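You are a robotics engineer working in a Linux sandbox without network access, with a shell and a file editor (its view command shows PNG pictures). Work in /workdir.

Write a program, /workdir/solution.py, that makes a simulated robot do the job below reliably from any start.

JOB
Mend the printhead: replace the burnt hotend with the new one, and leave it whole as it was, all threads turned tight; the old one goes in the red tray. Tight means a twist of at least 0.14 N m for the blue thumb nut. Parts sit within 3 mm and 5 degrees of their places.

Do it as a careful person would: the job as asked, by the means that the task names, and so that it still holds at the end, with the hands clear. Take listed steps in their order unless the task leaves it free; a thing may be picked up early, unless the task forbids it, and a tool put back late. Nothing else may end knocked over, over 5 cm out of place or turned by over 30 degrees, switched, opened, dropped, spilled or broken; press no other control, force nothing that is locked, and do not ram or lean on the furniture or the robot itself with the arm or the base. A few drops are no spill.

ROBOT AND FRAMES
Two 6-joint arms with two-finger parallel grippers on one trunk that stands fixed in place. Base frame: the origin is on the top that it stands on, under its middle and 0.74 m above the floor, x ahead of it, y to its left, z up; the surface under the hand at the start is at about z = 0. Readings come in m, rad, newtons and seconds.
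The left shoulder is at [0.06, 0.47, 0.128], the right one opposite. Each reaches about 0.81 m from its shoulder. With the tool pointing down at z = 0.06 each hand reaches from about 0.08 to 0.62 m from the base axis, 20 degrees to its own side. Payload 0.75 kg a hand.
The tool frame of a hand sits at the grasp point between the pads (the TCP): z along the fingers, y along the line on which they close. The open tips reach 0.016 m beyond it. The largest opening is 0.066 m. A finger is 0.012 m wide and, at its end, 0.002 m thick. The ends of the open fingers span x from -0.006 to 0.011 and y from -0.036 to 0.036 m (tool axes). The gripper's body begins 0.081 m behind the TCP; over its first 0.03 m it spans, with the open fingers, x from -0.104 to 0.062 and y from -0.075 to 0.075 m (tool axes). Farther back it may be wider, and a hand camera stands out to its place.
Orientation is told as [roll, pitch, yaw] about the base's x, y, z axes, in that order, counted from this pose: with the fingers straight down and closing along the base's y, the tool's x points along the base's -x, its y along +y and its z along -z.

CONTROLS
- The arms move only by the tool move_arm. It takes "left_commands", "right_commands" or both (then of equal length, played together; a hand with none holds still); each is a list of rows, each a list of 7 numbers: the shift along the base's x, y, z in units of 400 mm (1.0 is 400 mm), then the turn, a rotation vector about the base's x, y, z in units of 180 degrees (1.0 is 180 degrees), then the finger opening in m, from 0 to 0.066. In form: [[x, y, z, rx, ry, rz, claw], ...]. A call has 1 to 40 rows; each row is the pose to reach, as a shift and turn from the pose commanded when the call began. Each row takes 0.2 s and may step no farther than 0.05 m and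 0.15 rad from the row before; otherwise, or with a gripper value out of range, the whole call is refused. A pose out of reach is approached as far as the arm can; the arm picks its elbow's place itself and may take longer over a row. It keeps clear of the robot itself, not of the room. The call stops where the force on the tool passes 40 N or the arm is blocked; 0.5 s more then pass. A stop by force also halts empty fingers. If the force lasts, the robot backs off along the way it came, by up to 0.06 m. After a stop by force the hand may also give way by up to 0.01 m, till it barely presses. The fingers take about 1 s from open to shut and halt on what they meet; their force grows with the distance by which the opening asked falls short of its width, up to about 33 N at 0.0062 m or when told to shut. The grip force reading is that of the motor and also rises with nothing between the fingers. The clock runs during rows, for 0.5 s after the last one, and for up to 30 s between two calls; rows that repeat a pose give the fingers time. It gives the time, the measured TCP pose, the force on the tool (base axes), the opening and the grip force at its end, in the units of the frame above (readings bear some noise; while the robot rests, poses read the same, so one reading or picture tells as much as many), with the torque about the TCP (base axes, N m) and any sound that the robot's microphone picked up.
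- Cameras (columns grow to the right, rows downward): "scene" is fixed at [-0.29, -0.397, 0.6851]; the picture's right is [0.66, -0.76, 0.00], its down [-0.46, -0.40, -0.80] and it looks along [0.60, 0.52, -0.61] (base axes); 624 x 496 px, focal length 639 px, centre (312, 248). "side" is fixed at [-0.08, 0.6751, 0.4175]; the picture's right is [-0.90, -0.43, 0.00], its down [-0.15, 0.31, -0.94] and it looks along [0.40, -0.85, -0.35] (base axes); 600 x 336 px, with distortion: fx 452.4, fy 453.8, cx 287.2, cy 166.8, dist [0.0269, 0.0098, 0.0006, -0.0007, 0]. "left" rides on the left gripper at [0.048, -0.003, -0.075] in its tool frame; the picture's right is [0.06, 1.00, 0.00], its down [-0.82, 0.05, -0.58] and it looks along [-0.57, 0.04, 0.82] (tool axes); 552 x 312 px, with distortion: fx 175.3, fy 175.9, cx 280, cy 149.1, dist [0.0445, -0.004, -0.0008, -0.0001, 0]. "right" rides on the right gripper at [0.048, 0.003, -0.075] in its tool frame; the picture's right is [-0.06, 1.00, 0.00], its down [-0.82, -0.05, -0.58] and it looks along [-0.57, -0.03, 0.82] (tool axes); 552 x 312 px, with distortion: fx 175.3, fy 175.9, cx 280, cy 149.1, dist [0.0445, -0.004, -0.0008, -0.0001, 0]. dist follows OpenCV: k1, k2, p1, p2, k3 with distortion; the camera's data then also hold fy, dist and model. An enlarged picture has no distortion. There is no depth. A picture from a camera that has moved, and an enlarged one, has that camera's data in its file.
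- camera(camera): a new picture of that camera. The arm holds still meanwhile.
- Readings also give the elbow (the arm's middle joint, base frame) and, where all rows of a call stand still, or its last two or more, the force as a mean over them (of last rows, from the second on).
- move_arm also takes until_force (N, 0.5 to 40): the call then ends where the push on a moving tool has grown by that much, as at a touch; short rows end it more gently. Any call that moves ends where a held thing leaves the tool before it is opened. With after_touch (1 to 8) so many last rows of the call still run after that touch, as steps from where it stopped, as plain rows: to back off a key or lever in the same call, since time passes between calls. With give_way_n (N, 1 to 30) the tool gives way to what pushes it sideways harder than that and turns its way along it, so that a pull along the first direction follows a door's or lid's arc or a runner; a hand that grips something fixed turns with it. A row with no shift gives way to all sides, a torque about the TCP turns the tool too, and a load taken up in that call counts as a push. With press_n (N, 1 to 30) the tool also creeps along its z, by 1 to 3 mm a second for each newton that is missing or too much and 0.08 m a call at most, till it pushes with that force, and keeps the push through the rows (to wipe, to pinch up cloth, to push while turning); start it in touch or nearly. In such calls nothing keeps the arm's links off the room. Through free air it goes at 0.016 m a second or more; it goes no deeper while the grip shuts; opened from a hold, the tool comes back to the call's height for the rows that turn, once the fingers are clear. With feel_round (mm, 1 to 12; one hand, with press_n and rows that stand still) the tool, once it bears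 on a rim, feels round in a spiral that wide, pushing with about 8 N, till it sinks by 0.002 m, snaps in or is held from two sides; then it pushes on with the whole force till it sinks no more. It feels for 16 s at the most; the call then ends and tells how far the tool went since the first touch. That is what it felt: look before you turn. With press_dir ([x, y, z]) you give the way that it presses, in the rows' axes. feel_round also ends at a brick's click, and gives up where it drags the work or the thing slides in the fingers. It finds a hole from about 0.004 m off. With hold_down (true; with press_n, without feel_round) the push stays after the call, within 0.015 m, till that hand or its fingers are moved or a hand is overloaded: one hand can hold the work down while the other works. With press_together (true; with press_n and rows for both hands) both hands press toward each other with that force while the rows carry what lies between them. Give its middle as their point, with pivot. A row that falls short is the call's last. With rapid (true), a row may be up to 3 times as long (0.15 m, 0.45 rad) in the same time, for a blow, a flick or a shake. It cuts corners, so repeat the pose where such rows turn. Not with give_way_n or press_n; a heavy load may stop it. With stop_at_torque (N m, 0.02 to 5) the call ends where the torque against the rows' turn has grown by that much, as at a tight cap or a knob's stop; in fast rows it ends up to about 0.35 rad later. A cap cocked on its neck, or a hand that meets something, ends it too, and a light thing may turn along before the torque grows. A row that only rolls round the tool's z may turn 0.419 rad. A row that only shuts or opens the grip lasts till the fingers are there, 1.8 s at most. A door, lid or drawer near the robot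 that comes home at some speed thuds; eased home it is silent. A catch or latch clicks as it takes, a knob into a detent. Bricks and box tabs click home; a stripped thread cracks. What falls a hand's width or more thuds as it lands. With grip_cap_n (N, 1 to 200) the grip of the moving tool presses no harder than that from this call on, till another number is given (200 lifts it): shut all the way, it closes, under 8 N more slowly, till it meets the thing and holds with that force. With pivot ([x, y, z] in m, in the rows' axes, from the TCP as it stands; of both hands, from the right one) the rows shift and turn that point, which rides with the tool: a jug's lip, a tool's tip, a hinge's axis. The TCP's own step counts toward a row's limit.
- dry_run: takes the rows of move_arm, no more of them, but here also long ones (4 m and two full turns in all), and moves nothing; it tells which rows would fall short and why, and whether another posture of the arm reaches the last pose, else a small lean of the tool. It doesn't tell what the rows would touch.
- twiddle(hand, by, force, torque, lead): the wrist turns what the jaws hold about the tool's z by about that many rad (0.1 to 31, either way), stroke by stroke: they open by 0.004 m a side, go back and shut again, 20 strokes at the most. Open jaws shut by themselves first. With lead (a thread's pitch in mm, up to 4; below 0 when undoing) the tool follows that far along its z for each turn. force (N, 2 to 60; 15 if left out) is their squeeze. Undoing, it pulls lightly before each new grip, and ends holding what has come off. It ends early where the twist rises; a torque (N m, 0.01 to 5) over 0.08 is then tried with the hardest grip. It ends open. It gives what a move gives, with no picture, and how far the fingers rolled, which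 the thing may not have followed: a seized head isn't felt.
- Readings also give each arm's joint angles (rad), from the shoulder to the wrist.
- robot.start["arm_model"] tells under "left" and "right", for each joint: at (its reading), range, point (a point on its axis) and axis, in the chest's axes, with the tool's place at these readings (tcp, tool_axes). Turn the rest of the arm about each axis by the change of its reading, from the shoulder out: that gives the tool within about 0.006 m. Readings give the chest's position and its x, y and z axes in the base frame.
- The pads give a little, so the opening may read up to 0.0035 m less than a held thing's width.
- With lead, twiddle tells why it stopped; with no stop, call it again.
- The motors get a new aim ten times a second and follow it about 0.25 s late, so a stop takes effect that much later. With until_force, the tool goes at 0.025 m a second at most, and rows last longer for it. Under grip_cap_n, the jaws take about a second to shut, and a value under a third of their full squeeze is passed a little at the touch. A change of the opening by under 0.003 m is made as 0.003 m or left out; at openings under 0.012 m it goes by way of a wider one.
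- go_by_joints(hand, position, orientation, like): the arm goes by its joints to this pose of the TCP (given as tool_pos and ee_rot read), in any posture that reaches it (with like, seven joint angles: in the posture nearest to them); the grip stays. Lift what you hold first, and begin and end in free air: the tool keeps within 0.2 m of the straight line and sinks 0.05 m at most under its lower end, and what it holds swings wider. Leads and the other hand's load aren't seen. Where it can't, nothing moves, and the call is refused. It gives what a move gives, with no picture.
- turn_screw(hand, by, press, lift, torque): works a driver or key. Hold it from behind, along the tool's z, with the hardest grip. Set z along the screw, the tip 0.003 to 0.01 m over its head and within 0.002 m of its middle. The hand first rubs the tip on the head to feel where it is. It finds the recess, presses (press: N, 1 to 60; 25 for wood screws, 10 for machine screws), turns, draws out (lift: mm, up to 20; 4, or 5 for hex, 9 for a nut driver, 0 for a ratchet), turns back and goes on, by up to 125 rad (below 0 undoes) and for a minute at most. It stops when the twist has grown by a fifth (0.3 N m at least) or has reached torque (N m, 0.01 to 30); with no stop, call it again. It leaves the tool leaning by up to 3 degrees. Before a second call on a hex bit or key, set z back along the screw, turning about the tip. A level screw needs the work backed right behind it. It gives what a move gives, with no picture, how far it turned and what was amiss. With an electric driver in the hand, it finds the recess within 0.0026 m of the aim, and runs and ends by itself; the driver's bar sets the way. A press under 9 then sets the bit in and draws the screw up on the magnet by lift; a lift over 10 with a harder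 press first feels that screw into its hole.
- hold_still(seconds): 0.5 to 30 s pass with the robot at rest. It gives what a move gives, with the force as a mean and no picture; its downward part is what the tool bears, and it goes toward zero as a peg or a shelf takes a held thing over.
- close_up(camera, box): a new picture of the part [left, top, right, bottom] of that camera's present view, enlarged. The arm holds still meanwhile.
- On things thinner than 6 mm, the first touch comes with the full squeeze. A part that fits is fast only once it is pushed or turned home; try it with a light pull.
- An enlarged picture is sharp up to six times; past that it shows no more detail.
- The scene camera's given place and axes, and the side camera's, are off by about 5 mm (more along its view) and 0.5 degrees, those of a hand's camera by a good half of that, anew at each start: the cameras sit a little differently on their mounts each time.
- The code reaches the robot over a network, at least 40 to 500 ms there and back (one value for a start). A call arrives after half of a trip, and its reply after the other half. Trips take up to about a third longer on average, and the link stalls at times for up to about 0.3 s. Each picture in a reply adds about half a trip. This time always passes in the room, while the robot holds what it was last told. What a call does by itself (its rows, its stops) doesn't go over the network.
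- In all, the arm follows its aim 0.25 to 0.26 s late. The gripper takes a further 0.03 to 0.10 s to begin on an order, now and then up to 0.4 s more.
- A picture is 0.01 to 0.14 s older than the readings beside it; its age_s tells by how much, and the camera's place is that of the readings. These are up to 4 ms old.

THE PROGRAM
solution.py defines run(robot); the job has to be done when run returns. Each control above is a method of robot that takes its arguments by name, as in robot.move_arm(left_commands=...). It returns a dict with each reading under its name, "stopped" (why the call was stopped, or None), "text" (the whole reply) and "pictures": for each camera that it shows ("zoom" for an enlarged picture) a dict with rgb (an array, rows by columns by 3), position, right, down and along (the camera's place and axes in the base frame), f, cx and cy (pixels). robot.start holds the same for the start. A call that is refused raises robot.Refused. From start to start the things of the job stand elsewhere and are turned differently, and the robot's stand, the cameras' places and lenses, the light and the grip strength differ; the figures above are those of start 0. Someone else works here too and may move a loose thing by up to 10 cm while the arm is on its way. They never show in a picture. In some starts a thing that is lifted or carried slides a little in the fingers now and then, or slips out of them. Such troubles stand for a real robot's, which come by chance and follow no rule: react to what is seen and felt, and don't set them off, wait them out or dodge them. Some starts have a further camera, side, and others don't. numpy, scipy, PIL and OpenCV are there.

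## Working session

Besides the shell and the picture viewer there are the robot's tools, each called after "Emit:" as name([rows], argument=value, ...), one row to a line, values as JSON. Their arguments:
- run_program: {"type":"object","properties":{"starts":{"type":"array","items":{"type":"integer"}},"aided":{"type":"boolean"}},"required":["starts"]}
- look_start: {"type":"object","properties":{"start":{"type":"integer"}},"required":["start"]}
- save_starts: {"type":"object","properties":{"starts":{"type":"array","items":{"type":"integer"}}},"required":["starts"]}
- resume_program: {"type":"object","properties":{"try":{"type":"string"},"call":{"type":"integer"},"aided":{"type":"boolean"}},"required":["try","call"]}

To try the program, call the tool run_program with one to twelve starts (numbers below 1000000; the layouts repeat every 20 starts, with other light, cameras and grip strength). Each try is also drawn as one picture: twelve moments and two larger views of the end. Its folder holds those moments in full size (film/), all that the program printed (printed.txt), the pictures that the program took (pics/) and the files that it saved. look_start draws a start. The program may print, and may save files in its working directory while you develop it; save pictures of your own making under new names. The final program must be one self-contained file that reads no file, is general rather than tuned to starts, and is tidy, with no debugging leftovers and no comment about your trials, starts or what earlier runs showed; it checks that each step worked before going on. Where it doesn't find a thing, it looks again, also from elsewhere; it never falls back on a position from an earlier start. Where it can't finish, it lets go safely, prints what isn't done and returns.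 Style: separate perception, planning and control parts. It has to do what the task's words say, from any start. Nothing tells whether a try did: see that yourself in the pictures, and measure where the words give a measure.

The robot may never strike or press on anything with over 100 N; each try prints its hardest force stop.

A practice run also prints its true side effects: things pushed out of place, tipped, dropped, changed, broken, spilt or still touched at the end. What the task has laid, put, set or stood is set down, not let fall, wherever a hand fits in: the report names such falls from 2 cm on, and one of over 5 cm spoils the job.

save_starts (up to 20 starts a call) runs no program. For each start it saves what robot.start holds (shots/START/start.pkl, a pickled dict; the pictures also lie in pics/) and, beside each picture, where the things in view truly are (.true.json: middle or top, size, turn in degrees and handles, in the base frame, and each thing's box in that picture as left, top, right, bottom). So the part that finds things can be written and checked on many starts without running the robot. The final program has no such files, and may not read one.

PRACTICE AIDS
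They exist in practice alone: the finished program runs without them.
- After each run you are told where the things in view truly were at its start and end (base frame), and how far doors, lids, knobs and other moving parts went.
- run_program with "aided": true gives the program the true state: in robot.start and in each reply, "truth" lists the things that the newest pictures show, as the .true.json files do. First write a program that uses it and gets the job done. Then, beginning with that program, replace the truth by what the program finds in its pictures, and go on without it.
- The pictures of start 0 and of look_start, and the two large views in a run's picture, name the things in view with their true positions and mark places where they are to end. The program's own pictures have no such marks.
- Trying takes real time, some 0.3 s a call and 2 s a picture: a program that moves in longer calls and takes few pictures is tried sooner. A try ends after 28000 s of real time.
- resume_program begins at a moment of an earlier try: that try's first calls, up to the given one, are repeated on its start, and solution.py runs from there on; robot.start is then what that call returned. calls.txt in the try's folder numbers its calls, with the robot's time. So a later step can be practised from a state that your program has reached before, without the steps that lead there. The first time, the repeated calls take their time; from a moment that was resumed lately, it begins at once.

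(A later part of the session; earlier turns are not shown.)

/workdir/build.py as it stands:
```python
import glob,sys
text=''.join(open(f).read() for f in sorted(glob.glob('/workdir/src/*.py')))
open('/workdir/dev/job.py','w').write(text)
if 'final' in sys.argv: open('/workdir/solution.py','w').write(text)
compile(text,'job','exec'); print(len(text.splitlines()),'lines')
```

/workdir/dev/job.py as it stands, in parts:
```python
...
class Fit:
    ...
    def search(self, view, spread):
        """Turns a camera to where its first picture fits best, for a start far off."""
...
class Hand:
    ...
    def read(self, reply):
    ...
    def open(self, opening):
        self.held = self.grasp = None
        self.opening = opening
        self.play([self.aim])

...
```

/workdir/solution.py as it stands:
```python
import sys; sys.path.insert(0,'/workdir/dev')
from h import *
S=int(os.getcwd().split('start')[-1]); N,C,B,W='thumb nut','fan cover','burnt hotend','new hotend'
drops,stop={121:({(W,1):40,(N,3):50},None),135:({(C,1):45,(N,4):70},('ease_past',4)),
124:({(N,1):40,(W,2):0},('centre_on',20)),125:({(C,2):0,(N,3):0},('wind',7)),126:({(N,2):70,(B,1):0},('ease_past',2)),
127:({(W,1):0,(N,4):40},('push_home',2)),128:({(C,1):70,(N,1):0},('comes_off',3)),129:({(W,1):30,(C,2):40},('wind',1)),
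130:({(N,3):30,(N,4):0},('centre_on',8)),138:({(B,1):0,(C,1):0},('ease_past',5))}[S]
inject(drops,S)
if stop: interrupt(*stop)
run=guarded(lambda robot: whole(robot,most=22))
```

```bash
cd /workdir; cat /tmp/finds_new.err | head; python3 - <<'E'
import re
o=open('/tmp/finds_old.txt').read().splitlines(); n=open('/tmp/finds_new.txt').read().splitlines()
strip=lambda s: re.sub(r'\s+[\d.]+s$','',s)
d=0
for a,b in zip(o,n):
    if strip(a)!=strip(b):
        d+=1; print('O',a); print('N',b)
print(d, 'max t', max(float(re.search(r'([\d.]+)s$',x).group(1)) for x in n))
E
```

```text
O 035_start135/0256 fan cover scene True [207 178  30] t157 T[202 171  36] t156  3.8s
N 035_start135/0256 fan cover scene True [204 172  37] t156 T[202 171  36] t156  4.6s
O 035_start139/0459 fan cover scene True [302 127  35] t166 T[295 125  37] t166  4.2s
N 035_start139/0459 fan cover scene True [297 131  40] t166 T[295 125  37] t166  5.0s
O 036_start125/0485 fan cover left False  t1 T[276 134  39] t42  2.4s
N 036_start125/0485 fan cover left True [294 128  40] t43 T[276 134  39] t42  3.9s
O 036_start125/0489 fan cover left False  t1 T[276 134  39] t42  2.3s
N 036_start125/0489 fan cover left True [294 128  38] t42 T[276 134  39] t42  3.8s
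O 036_start125/0493 fan cover left True [297 122  27] t27 T[276 134  39] t42  3.0s
N 036_start125/0493 fan cover left False  t1 T[276 134  39] t42  4.2s
O 036_start125/0502 fan cover left False  t27 T[276 134  39] t42  5.2s
N 036_start125/0502 fan cover left True [294 127  39] t43 T[276 134  39] t42  6.2s
O 036_start125/0520 fan cover left False  t27 T[276 134  39] t42  3.0s
N 036_start125/0520 fan cover left True [294 128  39] t43 T[276 134  39] t42  3.5s
O 036_start125/0524 fan cover left False  t27 T[276 134  39] t42  3.5s
N 036_start125/0524 fan cover left True [294 128  38] t42 T[276 134  39] t42  3.7s
O 036_start135/0269 fan cover scene True [218 194  30] t156 T[212 186  37] t156  3.1s
N 036_start135/0269 fan cover scene True [214 187  37] t156 T[212 186  37] t156  3.7s
O 036_start138/0264 fan cover left False  t7 T[342  98  33] t30  3.2s
N 036_start138/0264 fan cover left True [343  96  32] t30 T[342  98  33] t30  3.3s
10 max t 9.3
```

```bash
cd /workdir
python3 build.py final; head -30 solution.py; python3 -m pyflakes solution.py 2>&1 | head; grep -n "open(\|import " solution.py | grep -v "hand.open\|def open"
```

```text
2088 lines
"""Mends a printhead: nuts and fan cover off, burnt hotend into the tray, new one in, cover on, nuts tight.

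Perception fits the known shapes to the pictures, and so keeps a belief of where the parts and the hands are.
Planning chooses hand, grip, place and route in that belief. Control moves by sight, and looks after each contact.
The next step always follows from the belief, so a part that slips or is moved is sought and taken up again.
"""

import contextlib
import functools
import itertools
from collections import namedtuple

import cv2
import numpy as np
from scipy.spatial import ConvexHull
from scipy.spatial.transform import Rotation

MM = 0.001
DEG = np.pi / 180
X, Y, Z = np.eye(3)


# ======================================================================================
# Geometry: poses are 4 x 4 matrices, lengths are metres
# ======================================================================================

def unit(v):
    return np.asarray(v, float) / np.linalg.norm(v)


python3.13: No module named pyflakes
8:import contextlib
9:import functools
10:import itertools
11:from collections import namedtuple
13:import cv2
14:import numpy as np
15:from scipy.spatial import ConvexHull
16:from scipy.spatial.transform import Rotation
```

Emit:
run_program(starts=[300,301,302,303,304,305,306,307,308,309])

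```text
start 300: the program ran to its end; ended at 1091 s after 778 calls; force stops 0; side effects: none; picture: runs/037_start300/film.png
truly, at the start (base frame, m): new hotend middle [0.201, 0.133, 0.023], turned 171.0 degrees; orange fan cover middle [0.285, 0.02, 0.087], turned -90.0 degrees; blue thumb nut middle [0.285, 0.058, 0.108], turned -90.0 degrees; blue thumb nut middle [0.285, -0.018, 0.108], turned -90.0 degrees; burnt hotend middle [0.285, 0.02, 0.074], turned -90.0 degrees; head scrap top [0.27, -0.185, 0.016], turned -90.0 degrees; red tray middle [0.27, -0.185, 0.024], turned -90.0 degrees; printhead middle [0.285, 0.02, 0.06], turned -90.0 degrees; printhead kit board middle [0.3, 0.02, 0.019], turned -90.0 degrees; leaflet middle [0.583, -0.059, 0.133], turned -101.0 degrees; blue cloth middle [0.314, 0.465, 0.023], its own corners [[0.237, 0.489, 0.001], [0.244, 0.376, 0.007], [0.391, 0.499, 0.001], [0.298, 0.526, 0.018]], 21% lying open
truly, at the end (base frame, m): new hotend middle [0.286, 0.02, 0.074], turned 19.0 degrees; orange fan cover middle [0.286, 0.02, 0.087], turned -90.0 degrees; blue thumb nut middle [0.285, 0.059, 0.108], turned 118.0 degrees; blue thumb nut middle [0.285, -0.017, 0.108], turned 100.0 degrees; burnt hotend middle [0.269, -0.19, 0.027], turned -90.0 degrees; head scrap top [0.27, -0.185, 0.016], turned -90.0 degrees; blue cloth middle [0.314, 0.465, 0.023], its own corners [[0.237, 0.489, 0.001], [0.244, 0.376, 0.007], [0.391, 0.499, 0.001], [0.298, 0.526, 0.018]], 21% lying open; leaflet middle [0.594, -0.9, 0.333], turned -90.0 degrees; red tray middle [0.27, -0.185, 0.024], turned -90.0 degrees
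The hotend is replaced, the cover is on and both nuts are tight.

start 301: the program ran to its end; ended at 1060 s after 827 calls; force stops 0; side effects: none; picture: runs/037_start301/film.png
truly, at the start (base frame, m): new hotend middle [0.272, -0.044, 0.023], turned 119.0 degrees; orange fan cover middle [0.285, 0.07, 0.087], turned -90.0 degrees; blue thumb nut middle [0.285, 0.108, 0.108], turned -90.0 degrees; blue thumb nut middle [0.285, 0.032, 0.108], turned -90.0 degrees; burnt hotend middle [0.285, 0.07, 0.074], turned -90.0 degrees; head scrap top [0.27, -0.135, 0.016], turned -90.0 degrees; red tray middle [0.27, -0.135, 0.024], turned -90.0 degrees; printhead middle [0.285, 0.07, 0.06], turned -90.0 degrees; printhead kit board middle [0.3, 0.07, 0.019], turned -90.0 degrees; leaflet middle [0.596, -0.014, 0.133], turned -87.0 degrees
truly, at the end (base frame, m): new hotend middle [0.284, 0.07, 0.074], turned 155.0 degrees; orange fan cover middle [0.285, 0.07, 0.087], turned -90.0 degrees; blue thumb nut middle [0.284, 0.108, 0.108], turned 108.0 degrees; blue thumb nut middle [0.284, 0.032, 0.108], turned -89.0 degrees; burnt hotend middle [0.269, -0.141, 0.027], turned -89.0 degrees; head scrap top [0.27, -0.135, 0.016], turned -90.0 degrees; blue cloth middle [0.314, 0.515, 0.023], its own corners [[0.237, 0.538, 0.001], [0.244, 0.426, 0.007], [0.391, 0.549, 0.001], [0.298, 0.576, 0.018]], 21% lying open; leaflet middle [0.594, -0.85, 0.333], turned -90.0 degrees
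The hotend is replaced, the cover is on and both nuts are tight.

start 302: the program ran to its end; ended at 1073 s after 832 calls; force stops 0; side effects: none; picture: runs/037_start302/film.png
truly, at the start (base frame, m): new hotend middle [0.207, -0.023, 0.025], turned 17.0 degrees; orange fan cover middle [0.235, 0.07, 0.087], turned -90.0 degrees; blue thumb nut middle [0.235, 0.108, 0.108], turned -90.0 degrees; blue thumb nut middle [0.235, 0.032, 0.108], turned -90.0 degrees; burnt hotend middle [0.235, 0.07, 0.074], turned -90.0 degrees; head scrap top [0.22, -0.135, 0.016], turned -90.0 degrees; printhead middle [0.235, 0.07, 0.06], turned -90.0 degrees; red tray middle [0.22, -0.135, 0.024], turned -90.0 degrees; leaflet middle [0.52, 0.005, 0.133], turned -77.0 degrees; printhead kit board middle [0.25, 0.07, 0.019], turned -90.0 degrees; blue cloth middle [0.264, 0.515, 0.023], its own corners [[0.187, 0.539, 0.001], [0.194, 0.426, 0.007], [0.341, 0.549, 0.001], [0.248, 0.576, 0.018]], 21% lying open
truly, at the end (base frame, m): new hotend middle [0.235, 0.071, 0.074], turned -169.0 degrees; orange fan cover middle [0.235, 0.07, 0.087], turned -90.0 degrees; blue thumb nut middle [0.235, 0.108, 0.108], turned 116.0 degrees; blue thumb nut middle [0.234, 0.032, 0.108], turned 86.0 degrees; burnt hotend middle [0.218, -0.136, 0.027], turned 90.0 degrees; head scrap top [0.22, -0.135, 0.016], turned -90.0 degrees; blue cloth middle [0.264, 0.515, 0.023], its own corners [[0.187, 0.539, 0.001], [0.194, 0.426, 0.007], [0.341, 0.549, 0.001], [0.248, 0.576, 0.018]], 21% lying open; leaflet middle [0.544, -0.85, 0.333], turned -90.0 degrees
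Trouble: the fan cover slid in the fingers.
Trouble: the thumb nut is not where it was expected.
The hotend is replaced, the cover is on and both nuts are tight.

start 303: the program ran to its end; ended at 1146 s after 804 calls; force stops 0; side effects: none; picture: runs/037_start303/film.png
truly, at the start (base frame, m): new hotend middle [0.18, 0.147, 0.023], turned 121.0 degrees; orange fan cover middle [0.235, -0.03, 0.087], turned -90.0 degrees; blue thumb nut middle [0.235, 0.008, 0.108], turned -90.0 degrees; blue thumb nut middle [0.235, -0.068, 0.108], turned -90.0 degrees; burnt hotend middle [0.235, -0.03, 0.074], turned -90.0 degrees; head scrap top [0.22, -0.235, 0.016], turned -90.0 degrees; red tray middle [0.22, -0.235, 0.024], turned -90.0 degrees; printhead middle [0.235, -0.03, 0.06], turned -90.0 degrees; printhead kit board middle [0.25, -0.03, 0.019], turned -90.0 degrees; leaflet middle [0.506, 0.024, 0.133], turned -88.0 degrees; blue cloth middle [0.264, 0.415, 0.023], its own corners [[0.187, 0.439, 0.001], [0.194, 0.326, 0.007], [0.341, 0.449, 0.001], [0.248, 0.476, 0.018]], 21% lying open
truly, at the end (base frame, m): new hotend middle [0.236, -0.03, 0.074], turned -55.0 degrees; orange fan cover middle [0.236, -0.03, 0.087], turned -90.0 degrees; blue thumb nut middle [0.236, 0.008, 0.108], turned 97.0 degrees; blue thumb nut middle [0.236, -0.068, 0.108], turned 116.0 degrees; burnt hotend middle [0.22, -0.235, 0.027], turned -91.0 degrees; head scrap top [0.22, -0.235, 0.016], turned -90.0 degrees; blue cloth middle [0.264, 0.415, 0.023], its own corners [[0.187, 0.439, 0.001], [0.194, 0.326, 0.007], [0.341, 0.449, 0.001], [0.248, 0.476, 0.018]], 21% lying open; red tray middle [0.22, -0.235, 0.024], turned -90.0 degrees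; leaflet middle [0.544, -0.95, 0.333], turned -90.0 degrees
Trouble: the arm stopped: stopped in row 1 (left hand): the held thing left the tool; the commanded pose is now the measured one.
Trouble: the arm stopped: stopped in row 9 (left hand): the held thing left the tool; the commanded pose is now the measured one.
The hotend is replaced, the cover is on and both nuts are tight.

start 304: the program ran to its end; ended at 1514 s after 1315 calls; force stops 0; side effects: none; picture: runs/037_start304/film.png
truly, at the start (base frame, m): new hotend middle [0.22, 0.076, 0.023], turned -7.0 degrees; orange fan cover middle [0.285, -0.03, 0.087], turned -90.0 degrees; blue thumb nut middle [0.285, 0.008, 0.108], turned -90.0 degrees; blue thumb nut middle [0.285, -0.068, 0.108], turned -90.0 degrees; burnt hotend middle [0.285, -0.03, 0.074], turned -90.0 degrees; head scrap top [0.27, -0.235, 0.016], turned -90.0 degrees; printhead middle [0.285, -0.03, 0.06], turned -90.0 degrees; red tray middle [0.27, -0.235, 0.024], turned -90.0 degrees; printhead kit board middle [0.3, -0.03, 0.019], turned -90.0 degrees; leaflet middle [0.575, -0.145, 0.133], turned -88.0 degrees; blue cloth middle [0.314, 0.415, 0.023], its own corners [[0.237, 0.439, 0.001], [0.244, 0.326, 0.007], [0.391, 0.449, 0.001], [0.298, 0.476, 0.018]], 21% lying open
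truly, at the end (base frame, m): new hotend middle [0.286, -0.031, 0.074], turned -53.0 degrees; orange fan cover middle [0.286, -0.031, 0.087], turned -90.0 degrees; blue thumb nut middle [0.286, 0.007, 0.108], turned -94.0 degrees; blue thumb nut middle [0.286, -0.069, 0.108], turned 100.0 degrees; burnt hotend middle [0.278, -0.234, 0.027], turned 0.0 degrees; head scrap top [0.271, -0.235, 0.016], turned -90.0 degrees; blue cloth middle [0.314, 0.415, 0.023], its own corners [[0.237, 0.439, 0.001], [0.244, 0.326, 0.007], [0.391, 0.449, 0.001], [0.298, 0.476, 0.018]], 21% lying open; red tray middle [0.271, -0.235, 0.024], turned -90.0 degrees
Trouble: the new hotend slid in the fingers.
Trouble: the new hotend slid in the fingers.
Trouble: the new hotend slid in the fingers.
Trouble: the new hotend slid in the fingers.
Trouble: the new hotend slid in the fingers.
The hotend is replaced, the cover is on and both nuts are tight.

start 305: the program ran to its end; ended at 947 s after 793 calls; force stops 0; side effects: none; picture: runs/037_start305/film.png
truly, at the start (base frame, m): new hotend middle [0.221, 0.197, 0.023], turned -46.0 degrees; orange fan cover middle [0.235, 0.07, 0.087], turned -90.0 degrees; blue thumb nut middle [0.235, 0.108, 0.108], turned -90.0 degrees; blue thumb nut middle [0.235, 0.032, 0.108], turned -90.0 degrees; burnt hotend middle [0.235, 0.07, 0.074], turned -90.0 degrees; head scrap top [0.22, -0.135, 0.016], turned -90.0 degrees; red tray middle [0.22, -0.135, 0.024], turned -90.0 degrees; leaflet middle [0.515, 0.052, 0.133], turned -99.0 degrees; printhead middle [0.235, 0.07, 0.06], turned -90.0 degrees; printhead kit board middle [0.25, 0.07, 0.019], turned -90.0 degrees; blue cloth middle [0.264, 0.515, 0.023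], its own corners [[0.187, 0.538, 0.001], [0.194, 0.426, 0.007], [0.341, 0.549, 0.001], [0.248, 0.576, 0.018]], 21% lying open
truly, at the end (base frame, m): new hotend middle [0.235, 0.07, 0.074], turned -12.0 degrees; orange fan cover middle [0.235, 0.07, 0.087], turned -90.0 degrees; blue thumb nut middle [0.235, 0.108, 0.108], turned 103.0 degrees; blue thumb nut middle [0.235, 0.032, 0.108], turned 99.0 degrees; burnt hotend middle [0.218, -0.128, 0.027], turned 89.0 degrees; head scrap top [0.22, -0.135, 0.016], turned -90.0 degrees; blue cloth middle [0.264, 0.515, 0.023], its own corners [[0.187, 0.538, 0.001], [0.194, 0.426, 0.007], [0.341, 0.549, 0.001], [0.248, 0.576, 0.018]], 21% lying open; leaflet middle [0.544, -0.85, 0.333], turned -90.0 degrees
The hotend is replaced, the cover is on and both nuts are tight.

start 306: the program ran to its end; ended at 1203 s after 833 calls; force stops 0; side effects: none; picture: runs/037_start306/film.png
truly, at the start (base frame, m): new hotend middle [0.24, 0.217, 0.025], turned -98.0 degrees; orange fan cover middle [0.285, 0.02, 0.087], turned -90.0 degrees; blue thumb nut middle [0.285, 0.058, 0.108], turned -90.0 degrees; blue thumb nut middle [0.285, -0.018, 0.108], turned -90.0 degrees; burnt hotend middle [0.285, 0.02, 0.074], turned -90.0 degrees; head scrap top [0.27, -0.185, 0.016], turned -90.0 degrees; red tray middle [0.27, -0.185, 0.024], turned -90.0 degrees; printhead middle [0.285, 0.02, 0.06], turned -90.0 degrees; printhead kit board middle [0.3, 0.02, 0.019], turned -90.0 degrees; leaflet middle [0.576, -0.108, 0.133], turned -99.0 degrees; blue cloth middle [0.314, 0.465, 0.023], its own corners [[0.237, 0.488, 0.001], [0.244, 0.376, 0.007], [0.391, 0.499, 0.001], [0.298, 0.526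, 0.018]], 21% lying open
truly, at the end (base frame, m): new hotend middle [0.285, 0.019, 0.074], turned -12.0 degrees; orange fan cover middle [0.286, 0.019, 0.087], turned -90.0 degrees; blue thumb nut middle [0.285, 0.058, 0.108], turned 101.0 degrees; blue thumb nut middle [0.285, -0.018, 0.108], turned 105.0 degrees; burnt hotend middle [0.269, -0.179, 0.027], turned 90.0 degrees; head scrap top [0.27, -0.185, 0.016], turned -90.0 degrees; blue cloth middle [0.314, 0.465, 0.023], its own corners [[0.237, 0.488, 0.001], [0.244, 0.376, 0.007], [0.391, 0.499, 0.001], [0.298, 0.526, 0.018]], 21% lying open; leaflet middle [0.594, -0.9, 0.333], turned -90.0 degrees; red tray middle [0.27, -0.185, 0.024], turned -90.0 degrees
The hotend is replaced, the cover is on and both nuts are tight.

start 307: the program ran to its end; ended at 1322 s after 999 calls; force stops 0; side effects: none; picture: runs/037_start307/film.png
truly, at the start (base frame, m): new hotend middle [0.219, -0.046, 0.023], turned -130.0 degrees; orange fan cover middle [0.235, 0.07, 0.087], turned -90.0 degrees; blue thumb nut middle [0.235, 0.108, 0.108], turned -90.0 degrees; blue thumb nut middle [0.235, 0.032, 0.108], turned -90.0 degrees; burnt hotend middle [0.235, 0.07, 0.074], turned -90.0 degrees; head scrap top [0.22, -0.135, 0.016], turned -90.0 degrees; printhead middle [0.235, 0.07, 0.06], turned -90.0 degrees; printhead kit board middle [0.25, 0.07, 0.019], turned -90.0 degrees; leaflet middle [0.528, 0.123, 0.133], turned -82.0 degrees; red tray middle [0.22, -0.135, 0.024], turned -90.0 degrees; blue cloth middle [0.264, 0.515, 0.023], its own corners [[0.187, 0.538, 0.001], [0.194, 0.426, 0.007], [0.341, 0.549, 0.001], [0.248, 0.576, 0.018]], 21% lying open
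truly, at the end (base frame, m): new hotend middle [0.235, 0.07, 0.074], turned 60.0 degrees; orange fan cover middle [0.235, 0.069, 0.087], turned -90.0 degrees; blue thumb nut middle [0.235, 0.108, 0.108], turned 108.0 degrees; blue thumb nut middle [0.235, 0.032, 0.108], turned -95.0 degrees; burnt hotend middle [0.22, -0.134, 0.027], turned 90.0 degrees; head scrap top [0.22, -0.135, 0.016], turned -90.0 degrees; blue cloth middle [0.264, 0.515, 0.023], its own corners [[0.187, 0.538, 0.001], [0.194, 0.426, 0.007], [0.341, 0.549, 0.001], [0.248, 0.576, 0.018]], 21% lying open; leaflet middle [0.544, -0.85, 0.333], turned -90.0 degrees
Trouble: the arm stopped: stopped in row 7 (right hand): the held thing left the tool; the commanded pose is now the measured one.
The hotend is replaced, the cover is on and both nuts are tight.

start 308: the program ran to its end; ended at 939 s after 787 calls; force stops 0; side effects: none; picture: runs/037_start308/film.png
truly, at the start (base frame, m): new hotend middle [0.207, 0.157, 0.023], turned 95.0 degrees; orange fan cover middle [0.285, -0.03, 0.087], turned -90.0 degrees; blue thumb nut middle [0.285, 0.008, 0.108], turned -90.0 degrees; blue thumb nut middle [0.285, -0.068, 0.108], turned -90.0 degrees; burnt hotend middle [0.285, -0.03, 0.074], turned -90.0 degrees; head scrap top [0.27, -0.235, 0.016], turned -90.0 degrees; red tray middle [0.27, -0.235, 0.024], turned -90.0 degrees; printhead middle [0.285, -0.03, 0.06], turned -90.0 degrees; printhead kit board middle [0.3, -0.03, 0.019], turned -90.0 degrees; leaflet middle [0.581, -0.029, 0.133], turned -83.0 degrees; blue cloth middle [0.314, 0.415, 0.023], its own corners [[0.237, 0.438, 0.001], [0.244, 0.326, 0.007], [0.391, 0.449, 0.001], [0.298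, 0.476, 0.018]], 21% lying open
truly, at the end (base frame, m): new hotend middle [0.285, -0.03, 0.074], turned 15.0 degrees; orange fan cover middle [0.285, -0.03, 0.087], turned -90.0 degrees; blue thumb nut middle [0.285, 0.008, 0.108], turned 106.0 degrees; blue thumb nut middle [0.285, -0.068, 0.108], turned 99.0 degrees; burnt hotend middle [0.279, -0.235, 0.027], turned -2.0 degrees; head scrap top [0.27, -0.235, 0.016], turned -90.0 degrees; blue cloth middle [0.314, 0.415, 0.023], its own corners [[0.237, 0.438, 0.001], [0.244, 0.326, 0.007], [0.391, 0.449, 0.001], [0.298, 0.476, 0.018]], 21% lying open; red tray middle [0.27, -0.235, 0.024], turned -90.0 degrees
The hotend is replaced, the cover is on and both nuts are tight.

start 309: the program ran to its end; ended at 1091 s after 777 calls; force stops 0; side effects: none; picture: runs/037_start309/film.png
truly, at the start (base frame, m): new hotend middle [0.146, 0.18, 0.023], turned 122.0 degrees; orange fan cover middle [0.235, 0.07, 0.087], turned -90.0 degrees; blue thumb nut middle [0.235, 0.108, 0.108], turned -90.0 degrees; blue thumb nut middle [0.235, 0.032, 0.108], turned -90.0 degrees; burnt hotend middle [0.235, 0.07, 0.074], turned -90.0 degrees; head scrap top [0.22, -0.135, 0.016], turned -90.0 degrees; printhead middle [0.235, 0.07, 0.06], turned -90.0 degrees; red tray middle [0.22, -0.135, 0.024], turned -90.0 degrees; printhead kit board middle [0.25, 0.07, 0.019], turned -90.0 degrees; leaflet middle [0.525, 0.011, 0.133], turned -86.0 degrees; blue cloth middle [0.264, 0.515, 0.023], its own corners [[0.187, 0.538, 0.001], [0.194, 0.426, 0.007], [0.341, 0.549, 0.001], [0.248, 0.576, 0.018]], 21% lying open
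truly, at the end (base frame, m): new hotend middle [0.235, 0.07, 0.074], turned 25.0 degrees; orange fan cover middle [0.235, 0.07, 0.087], turned -90.0 degrees; blue thumb nut middle [0.235, 0.108, 0.108], turned 98.0 degrees; blue thumb nut middle [0.235, 0.032, 0.108], turned -26.0 degrees; burnt hotend middle [0.219, -0.137, 0.027], turned -90.0 degrees; head scrap top [0.22, -0.135, 0.016], turned -90.0 degrees; blue cloth middle [0.264, 0.515, 0.023], its own corners [[0.187, 0.538, 0.001], [0.194, 0.426, 0.007], [0.341, 0.549, 0.001], [0.248, 0.576, 0.018]], 21% lying open; leaflet middle [0.544, -0.85, 0.333], turned -90.0 degrees
The hotend is replaced, the cover is on and both nuts are tight.
```

```bash
cd /workdir; cat dev/t47.py; ls runs/037_start309 runs/037_start309/film; tail -50 runs/037_start309/calls.txt | cut -c1-220
```

```text
import re,glob,sys
for f in sorted(sum((glob.glob(f'/workdir/runs/{r}*/log.txt') for r in sys.argv[1:]),[])):
    seqs=[]
    for l in open(f):
        if '== screw_on' in l: seqs.append([])
        elif seqs and '<wind>' in l: seqs[-1].append('w'+l.split('-> ')[1].split()[0][1:]+f"({len(l.split('fr ')[1].split('->')[0].split())-1})")
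        elif seqs and 'thumb nut' in l and ' T[' in l:
            m=re.search(r'T\[(.*?)\] y(-?\d+)',l); seqs[-1].append(f'{m.group(1).split()[2]}/{m.group(2)}')
    print(f.split('/')[-2][9:],' || '.join(' '.join(s[-6:]) for s in seqs))
runs/037_start309:
calls.txt
film
film.png
pics
printed.txt
solution.py

runs/037_start309/film:
00_0s.png
01_37s.png
02_74s.png
03_109s.png
04_159s.png
05_225s.png
06_325s.png
07_503s.png
08_690s.png
09_809s.png
10_954s.png
11_1091s.png
728 1037.9 s move_arm
729 1038.9 s move_arm
730 1039.8 s move_arm
731 1040.7 s move_arm
732 1041.6 s move_arm
733 1042.6 s move_arm
734 1043.7 s move_arm
735 1044.6 s move_arm
736 1045.6 s move_arm
737 1046.5 s move_arm
738 1047.6 s move_arm
739 1048.5 s move_arm
740 1049.5 s move_arm
741 1050.4 s move_arm
742 1051.4 s move_arm
743 1052.3 s move_arm
744 1053.5 s move_arm
745 1057.3 s move_arm
746 1057.6 s camera
747 1058.0 s close_up
748 1058.3 s close_up
749 1059.9 s move_arm
750 1061.2 s move_arm
751 1062.2 s move_arm
752 1063.1 s move_arm
753 1064.1 s move_arm
754 1065.0 s move_arm
755 1065.9 s move_arm
756 1066.9 s move_arm
757 1067.8 s move_arm
758 1068.8 s move_arm
759 1069.7 s move_arm
760 1070.6 s move_arm
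761 1071.7 s move_arm
762 1072.8 s move_arm
763 1075.0 s move_arm
764 1075.2 s camera
765 1075.6 s close_up
766 1076.0 s close_up
767 1077.5 s move_arm
768 1078.7 s move_arm
769 1079.6 s move_arm
770 1080.8 s move_arm
771 1089.0 s move_arm
772 1089.3 s close_up
773 1089.7 s close_up
774 1090.0 s close_up
775 1090.4 s close_up
776 1090.8 s close_up
777 1091.1 s close_up
```

View /workdir/runs/037_start309/film.png

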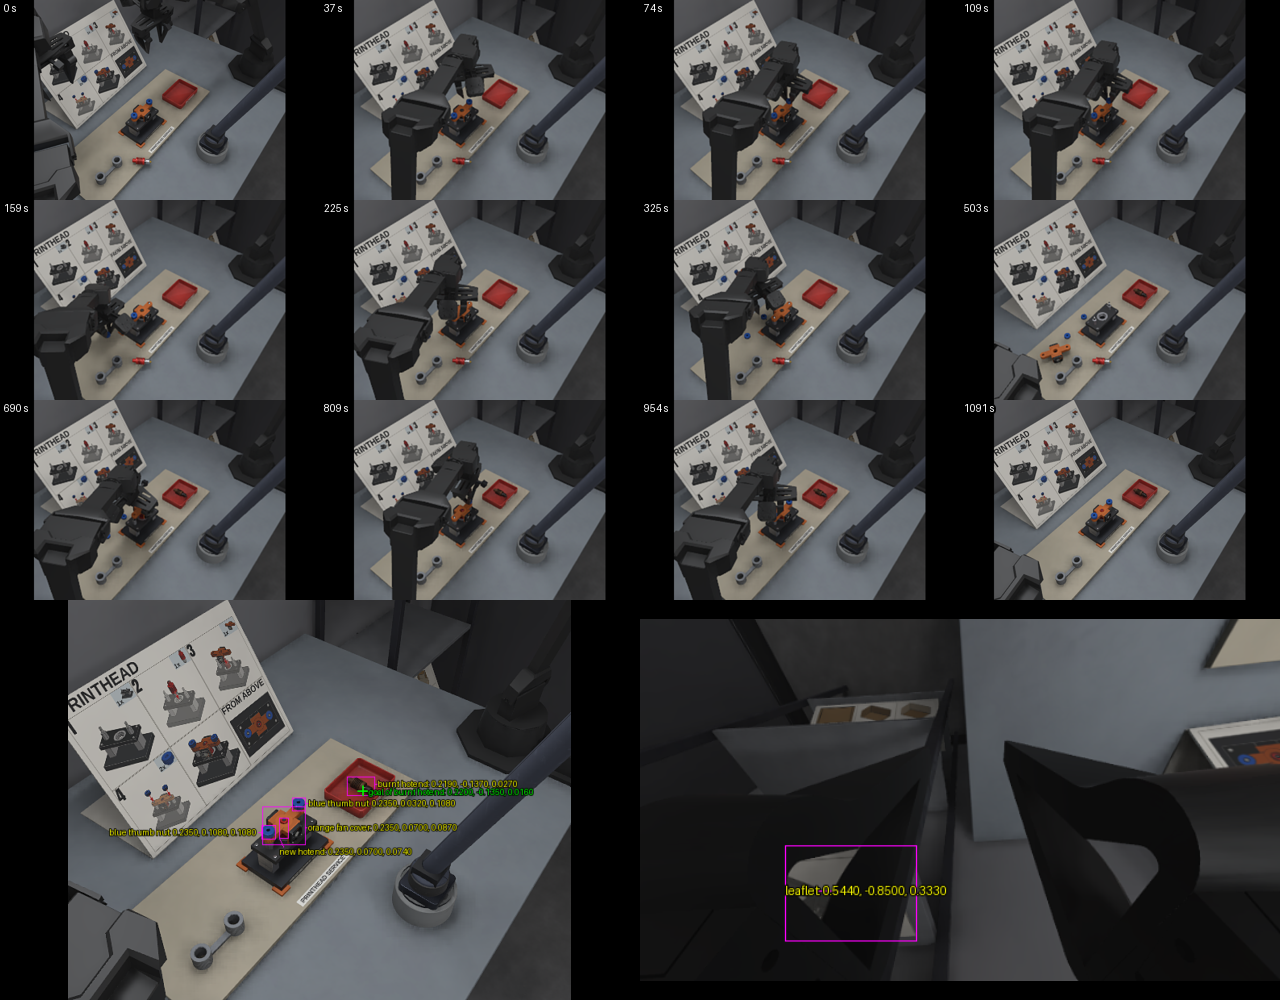

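```bash
cd /workdir; python3 dev/t47.py 034 035 036 | cut -c1-260; cat dev/stub.py; sed -n 1,200p dev/h.py | cut -c1-200
```

```text
100 98/-145 w.05(24) 97/-122 w.26(11) 96/86 w.23(1) || 98/-132 w.06(4) 97/-108 w.27(12) 96/88 w.24(1)
102 98/-141 w.08(24) 97/-117 w.24(10) 96/103 w.28(1) || 98/-139 w.06(24) 97/-115 w.24(11) 96/101 w.26(1)
104 98/27 w.05(4) 97/51 w.24(12) 96/-112 w.30(5) || 98/-140 w.09(24) 97/-115 w.30(11) 96/101 w.30(1)
105 98/-138 w.07(24) 97/-115 w.24(10) 96/111 w.27(1) || 98/58 w.07(24) 97/82 w.20(11) 96/-54 w.27(4)
107 98/-138 w.08(24) 97/-115 w.24(10) 96/107 w.25(1) || 98/-143 w.07(24) 97/-120 w.25(10) 96/104 w.25(1)
110 98/-139 w.05(4) 97/-116 w.25(12) 96/86 w.27(2) || 98/-143 w.09(24) 97/-121 w.27(10) 96/106 w.29(1)
112 98/-142 w.07(24) 97/-119 w.20(12) 96/100 w.26(1) || 7/-105 7/-105 23/-105 130/30 109/109 127/109 || 98/-132 w.08(24) 97/-109 w.26(10) 96/111 w.33(1)
116 98/49 w.05(4) 97/73 w.23(11) 96/-75 w.23(1) || 98/-139 w.08(24) 97/-115 w.27(11) 96/91 w.25(1)
117 98/-154 w.04(4) 97/-131 w.24(13) 96/69 w.27(1) || 98/-151 w.03(4) 97/-127 w.27(11) 96/92 w.25(1)
118 98/37 w.07(24) 97/61 w.25(10) 96/-79 w.28(1) || 98/-130 w.03(4) 97/-106 w.25(10) 96/118 w.27(1)
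120 101/-150 w.06(4) 101/-129 w.03(4) 100/-104 w.04(4) || 98/-57 w.06(24) 97/-35 w.22(11) 96/-179 w.25(3) || 98/-117 w.04(4) 97/-94 w.26(12) 96/121 w.28(1)
121 7/-106 7/-106 25/-106 || 9/-96 9/-96 || 9/-96 9/-96 || 9/-96 9/-96 29/-99 71/-174 26/-173 156/-172 || 159/-172 || 84/161 35/161 19/169 10/149 10/149 ||  ||  ||  ||  ||  ||  ||  ||  ||  ||  ||  ||  ||  ||  ||  ||  ||  || 
122 98/-139 w.06(24) 97/-114 w.23(10) 96/107 w.27(1) || 7/-14 7/-14 26/-14 || 98/-85 w.10(24) 97/-62 w.25(10) 96/164 w.29(1)
123 
131 98/-125 w.04(4) 97/-100 w.30(12) 96/120 w.23(1) || 98/-100 w.03(4) 97/-77 w.26(11) 96/140 w.26(2)
132 98/-143 w.06(24) 97/-120 w.23(12) 96/81 w.27(2) || 102/131 w.00(4) 101/158 w.02(4) 100/180 w.02(4) || 98/-133 w.04(4) 97/-109 w.22(13) 96/92 w.28(3)
133 7/155 7/155 22/155 || 12/-162 12/-162 29/-159 || 10/30 10/30 || 10/30 10/30 || 98/-151 w.06(24) 97/-128 w.25(11) 96/85 w.22(1) || 98/-128 w.05(4) 97/-102 w.20(12) 96/114 w.28(1)
135 7/-99 || 113/109 105/109 107/110 103/110 103/109 129/109 || 
137 98/74 w.06(24) 97/98 w.27(11) 96/-44 w.23(2) || 98/-136 w.06(24) 97/-112 w.26(10) 96/110 w.31(1)
139 98/-179 w.07(24) 97/-156 w.28(10) 96/66 w.22(1) || 98/-139 w.06(24) 97/-115 w.26(10) 96/106 w.26(1) || 96/105 96/105 96/105 w.23(1) 96/104 w.30(1)
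121 7/-103 7/-103 26/-103 || 9/-100 || 9/-100 9/-100 28/-101 60/45 16/46 132/46 || 62/46 14/46 134/46 || 98/-174 w.07(24) 97/-150 w.27(10) 96/73 w.29(1) || 98/50 w.08(24) 97/73 w.28(11) 96/-72 w.27(1)
124 10/-56 || 10/-56 || 10/-56 10/-56 17/-58 52/-157 129/-157 || 131/-157 || 133/-156 || 130/-156 || w.06(24) 97/-175 w.07(24) 97/-153 w.06(24) 97/-129 ||  ||  ||  ||  ||  ||  || w.09(24) 100/111 w.06(24) 100/128 w.10(24) 102/149 || 9/111 9/111
125 
126 98/-151 w.06(24) 97/-128 w.24(10) 96/93 w.24(2) || 98/-54 w.06(24) 97/-31 w.28(10) 96/-170 w.26(1)
127 98/-132 w.07(24) 97/-108 w.27(10) 96/115 w.23(1) || 7/-103 7/-103 28/-103 || 98/4 w.08(24) 97/28 w.28(10) 96/-112 w.26(1)
128 98/-51 w.06(24) 97/-28 w.23(10) 96/-163 w.26(1) || 98/-131 w.08(24) 97/-107 w.26(10) 96/114 w.28(1)
129 112/118 105/118 102/118 101/136 101/136 w.04(4) || 98/-130 w.08(24) 97/-106 w.20(11) 96/118 w.24(3) || 98/-118 w.07(24) 97/-95 w.24(12) 96/123 w.25(2)
130 7/-140 7/-140 23/-139 || 10/-179 10/-179 26/-179 || 98/-30 w.07(24) 97/-10 w.23(10) 96/-142 w.22(2) || 98/-141 w.08(24) 97/-120 w.25(12) 96/86 w.24(5)
135 
138 98/173 w.09(24) 97/-163 w.24(10) 96/58 w.23(1) || 131/45 112/110 104/112 107/112 102/112 128/112 || 98/-118 w.07(24) 97/-94 w.18(11) 96/130 w.23(2)
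import sys; sys.path.insert(0,'/workdir/dev')
from h import *
run=guarded(lambda robot: whole(robot,most=20))
import sys,pickle,time,os,zlib; sys.path.insert(0,'/workdir/dev'); sys.path.insert(0,'/workdir')
import job; from job import *
from PIL import Image
np.set_printoptions(precision=1,suppress=True,linewidth=170)
CUR=None
def current(): return CUR
class Tap:
    def __init__(s,robot,start=None,n=0):
        global CUR; CUR=s
        s.r=robot; s.start=start or robot.start; s.Refused=robot.Refused; s.log=[]; s.pics=[]; s.keep=2; s.n=n; s.truth={}; s.clock=0; s.note(robot.start)
    def __reduce__(s): return (current,())
    def note(s,r):
        if r.get('truth'):
            s.lasttruth=r['truth']
            for t in r['truth']: s.truth[t['name']]=t
        s.clock=r.get('clock',s.clock)
    def __getattr__(s,n):
        f=getattr(s.r,n)
        def g(**k):
            s.n+=1; r=f(**k); s.note(r)
            s.pics=s.pics[-s.keep:]+[{k:{**v,'rgb':cv2.imencode('.png',v['rgb'])[1]} for k,v in r['pictures'].items()}] if r.get('pictures') else s.pics
            if r.get('sound'): log('SOUND',r['sound'])
            s.log.append((s.n,n,k,{a:b for a,b in r.items() if a!='pictures'})); return r
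        return g
    def save(s): pickle.dump(s.log,open('log.pkl','wb')); pickle.dump(s.start,open('start.pkl','wb'))
    def checkpoint(s,name,state):
        pickle.dump((s.start,s.n,pickle.dumps(state)),open(f'cp_{name}.pkl','wb'))
def restore(robot,path):
    start,n,blob=pickle.load(open(path,'rb')); t=Tap(robot,start,n); return t,loads(blob)
class _Any:
    def __new__(c,*a): return object.__new__(c)
class _U(pickle.Unpickler):
    def find_class(s,m,n): return _Any if n in ('Kind','Grip','Hold') else super().find_class(m,n)
def loads(blob):
    import io; return _U(io.BytesIO(blob)).load()
def renew(b):
    b.table.solids,b.table.pose=TABLE,pose(); b.board.solids,b.stand.solids=BOARD,STAND
    for p,k,s in zip(b.parts,(TRAY,COVER,NEW_HOTEND,BURNT_HOTEND,NUT,NUT),(None,COVER_SEAT,HOTEND_SEAT,HOTEND_SEAT,*NUT_SEATS)):
        p.kind,p.solids,p.seat=k,k.solids,s; p.__dict__.pop('holds',None)
def log(*a):
    with open('log.txt','a') as f: print(f'{CUR.n:4d} {CUR.clock:5.0f}',*a,file=f)
def drawn(fit,p,gamma=0.7):
    im=np.clip((p.rgb/255.)**gamma*255,0,255).astype(np.uint8)
    for o in fit.outlines:
        if o.picture is p:
            gaps,_=o.misfit(); uv,_=p.project(o.view.pose,o.points())
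            for q,g in zip(uv,o.on_edge()): cv2.circle(im,(int(round(q[0])),int(round(q[1]))),1,(0,255,0) if g else (255,0,255),-1)
    return im
def sheet(fit,path):
    ims=[drawn(fit,p) for v in fit.views for p in v.pictures]
    ims=[cv2.resize(i,(i.shape[1]*312//i.shape[0],312),interpolation=cv2.INTER_AREA) for i in ims]
    Image.fromarray(np.hstack(ims)).save(path,quality=88)
def err(a,b):
    s=step_between(a,b); return f'{s[:3]/MM} {s[3:]/DEG}'
def rel(bench,T):
    R=inverse(bench.stand.pose)@T; return f'{R[:3,3]/MM} z{R[:3,2]*57.3}'
def true_rel(name,near=None):
    P=np.array(CUR.start_stand) if 'start_stand' in CUR.__dict__ else None
    ts=[t for t in getattr(CUR,'__dict__').get('lasttruth',[]) if name.split()[-1] in t['name'] and name.split()[0] in t['name']]
    st=CUR.truth.get('printhead')
    if not ts or not st: return ''
    c=[(np.array(t['centre'])-[*st['centre'][:2],0.012])/MM for t in ts]
    k=int(np.argmin([np.linalg.norm(x-near) for x in c]))
    return f"T{c[k].round().astype(int)} y{ts[k]['yaw']:.0f} t{ts[k]['tilt']:.0f}"
_look=Eyes.look; _run=Fit.run; LAST=[None]
def frun(self,r):
    if len(self.bodies)>2: LAST[0]=self
    return _run(self,r)
Fit.run=frun
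def look(self,hand,part=None,leeway=IN_HAND):
    before=hand.tool; t0=time.process_time(); LAST[0]=None; CUR.pics=[]
    blob=pickle.dumps((self.bench,self.hands,self.scene_camera,hand,part,leeway)) if 'runs' in os.getcwd() else None
    try: _look(self,hand,part,leeway)
    finally:
        if blob: os.makedirs('looks',exist_ok=True); pickle.dump((zlib.compress(blob),CUR.pics,CUR.lasttruth if 'lasttruth' in CUR.__dict__ else None),open(f'looks/{CUR.n:04d}.pkl','wb'))
        f=LAST[0]; b=self.bench; p=part
        if f:
            sheet(f,f'm{CUR.n:04d}.jpg')
            msg=f'look {hand.side[0]} bench {f.support([b.board,b.stand],f.views[0])} corr {np.linalg.norm((hand.tool-before)[:3,3])/MM:.1f}'
            if p: msg+=f' | {p.name} {[f.support([p],v) for v in f.views]} at {rel(b,p.pose)} {true_rel(p.name,(p.position-b.stand.position)/MM)} tool {carry(inverse(hand.tool),p.position)/MM}'
            log(msg,f'w{hand.width/MM:.1f} cpu {time.process_time()-t0:.1f}')
Eyes.look=look
def traced(cls,name,show=lambda *a,**k:''):
    f=getattr(cls,name)
    def g(self,*a,**k):
        t0=time.process_time(); r=f(self,*a,**k); log(f'<{name}>',show(r,*a),f'cpu {time.process_time()-t0:.1f}'); return r
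    setattr(cls,name,g)
def tool_text(T): return f'lean {angle_between(T[:3,2],-Z)/DEG:.0f} wrist az {np.degrees(np.arctan2(-T[1,2],-T[0,2])):.0f} cam {"up" if T[2,0]>0 else "down"}'
def recorded(name):
    f=getattr(Eyes,name)
    def g(self,*a):
        blob=pickle.dumps((self.bench,self.hands,self.scene_camera,self.refuted,name,a)); CUR.pics=[]; CUR.keep=99
        try: return f(self,*a)
        finally:
            CUR.keep=2; os.makedirs('finds',exist_ok=True); pickle.dump((zlib.compress(blob),CUR.pics,CUR.__dict__.get('lasttruth')),open(f'finds/{CUR.n:04d}_{name}.pkl','wb'))
    setattr(Eyes,name,g)
if 'runs' in os.getcwd():
    for _n in ('find','still_there','find_seated'): recorded(_n)
    traced(Eyes,'find',lambda r,p,v:f'{p.name} {v.name} {r} {p.position/MM} {p.axis*57.3}')
    traced(Eyes,'find_seated',lambda r,p:f'{p.name} {r}')
    _st=Eyes.still_there
    def st(self,p):
        r=_st(self,p)
        if not r: log('<gone>',p.name)
        return r
    Eyes.still_there=st
    _pick=Worker.reach_for
    def rf(self,hand,part,tool,opening): log('<reach>',hand.side,part.name,tool_text(tool),f'open {opening/MM:.0f}'); return _pick(self,hand,part,tool,opening)
    Worker.reach_for=rf
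    _wind=Worker.wind
    def wd(hand,step):
        n=CUR.n; r=_wind(hand,step); s=hand.side
        log('<wind>',step,f'fr {np.mean(hand.idle_torques):.2f}',' '.join(f"{x[3][s+'_torque'][2]*100:.0f}" for x in CUR.log if x[0]>n),f'-> {r:.2f}'); return r
    Worker.wind=staticmethod(wd)
    for _n in ('put_aside','scrap','build_in','screw_on'):
        def mk(_n,f=getattr(Worker,_n)):
            def g(self,part):
                CUR.checkpoint(f'{CUR.n}',self); log('==',_n,part.name); return f(self,part)
            return g
        setattr(Worker,_n,mk(_n))
    _ti=Trouble.__init__
    def ti(self,*a): log('TROUBLE',*a); _ti(self,*a)
    Trouble.__init__=ti
def whole(robot,cp=None,most=None):
    """the job, from its start or from a checkpoint"""
    if most: job.MOST_STEPS=most
    if robot.start['clock']>0:
        import glob
        mine=lambda r:(round(r['clock'],1),tuple(np.round(r['left_tool_pos'],3)),tuple(np.round(r['right_tool_pos'],3)))
        for f in sorted(glob.glob('/workdir/runs/*/log.pkl'))[::-1]:
            d=os.path.dirname(f); ns={int(c.split('cp_')[-1][:-4]) for c in glob.glob(d+'/cp_[0-9]*.pkl')}
            hits=[x[0] for x in (pickle.load(open(f,'rb')) if ns else []) if x[0] in ns and 'clock' in x[3] and abs(x[3]['clock']-robot.start['clock'])<0.6 and np.allclose(x[3]['left_tool_pos'],robot.
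            if hits: cp=f'{d}/cp_{hits[0]}.pkl'; break
        assert cp,'no checkpoint'
    if cp is None: traced(Worker,'recover'); return job.run(Tap(robot))
    t,w=restore(robot,cp); traced(Worker,'recover'); job.Worker=lambda r:w; w.planner.failed=getattr(w.planner,'failed',[]); w.eyes.refuted=[]; renew(w.bench)
    job.run(t)
def guarded(main):
    def run(robot):
        import traceback
        try: main(robot)
        except Exception: log(traceback.format_exc()); print(traceback.format_exc()[-300:])
        finally: CUR.save()
    return run
def inject(drops,seed=0):
    """drops: {(part name, n-th carry): tilt in degrees}; lets the part go somewhere on its way"""
    rng=np.random.default_rng(seed); _travel=Worker.travel; count={}
    def travel(self,hand,target):
        p=hand.held
        if p: count[p.name]=count.get(p.name,0)+1
        if not p or (p.name,count[p.name]) not in drops: return _travel(self,hand,target)
        self.park(hand.partner); hand.recall(target); path=self.planner.route(hand,target); hand.follow(path[:max(2,int(len(path)*rng.uniform(.1,.9)))])
        tilt=drops[p.name,count[p.name]]
        if tilt:
            hand.move(shifted(hand.tool,Z*max(.16-hand.bottom(hand.tool),0)))
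            for s in BOTH:
                try: hand.move(turned_about(hand.tool,p.position,p.pose[:3,0]*s*tilt*DEG)); break
                except Trouble: pass
        log('DROP',p.name,rel(self.bench,p.pose))
        for hand.opening in (.066,0.): hand.play([hand.aim])
        raise Trouble('injected drop')
    Worker.travel=travel
def interrupt(name,n):
    """raises Trouble after the n-th call of a Worker method"""
    f=Worker.__dict__[name]; static=isinstance(f,staticmethod); f=f.__func__ if static else f; count=[0]
    def g(*a,**k):
        r=f(*a,**k); count[0]+=1
        if count[0]==n: raise Trouble(f'injected after {name}')
        return r
    setattr(Worker,name,staticmethod(g) if static else g)
```

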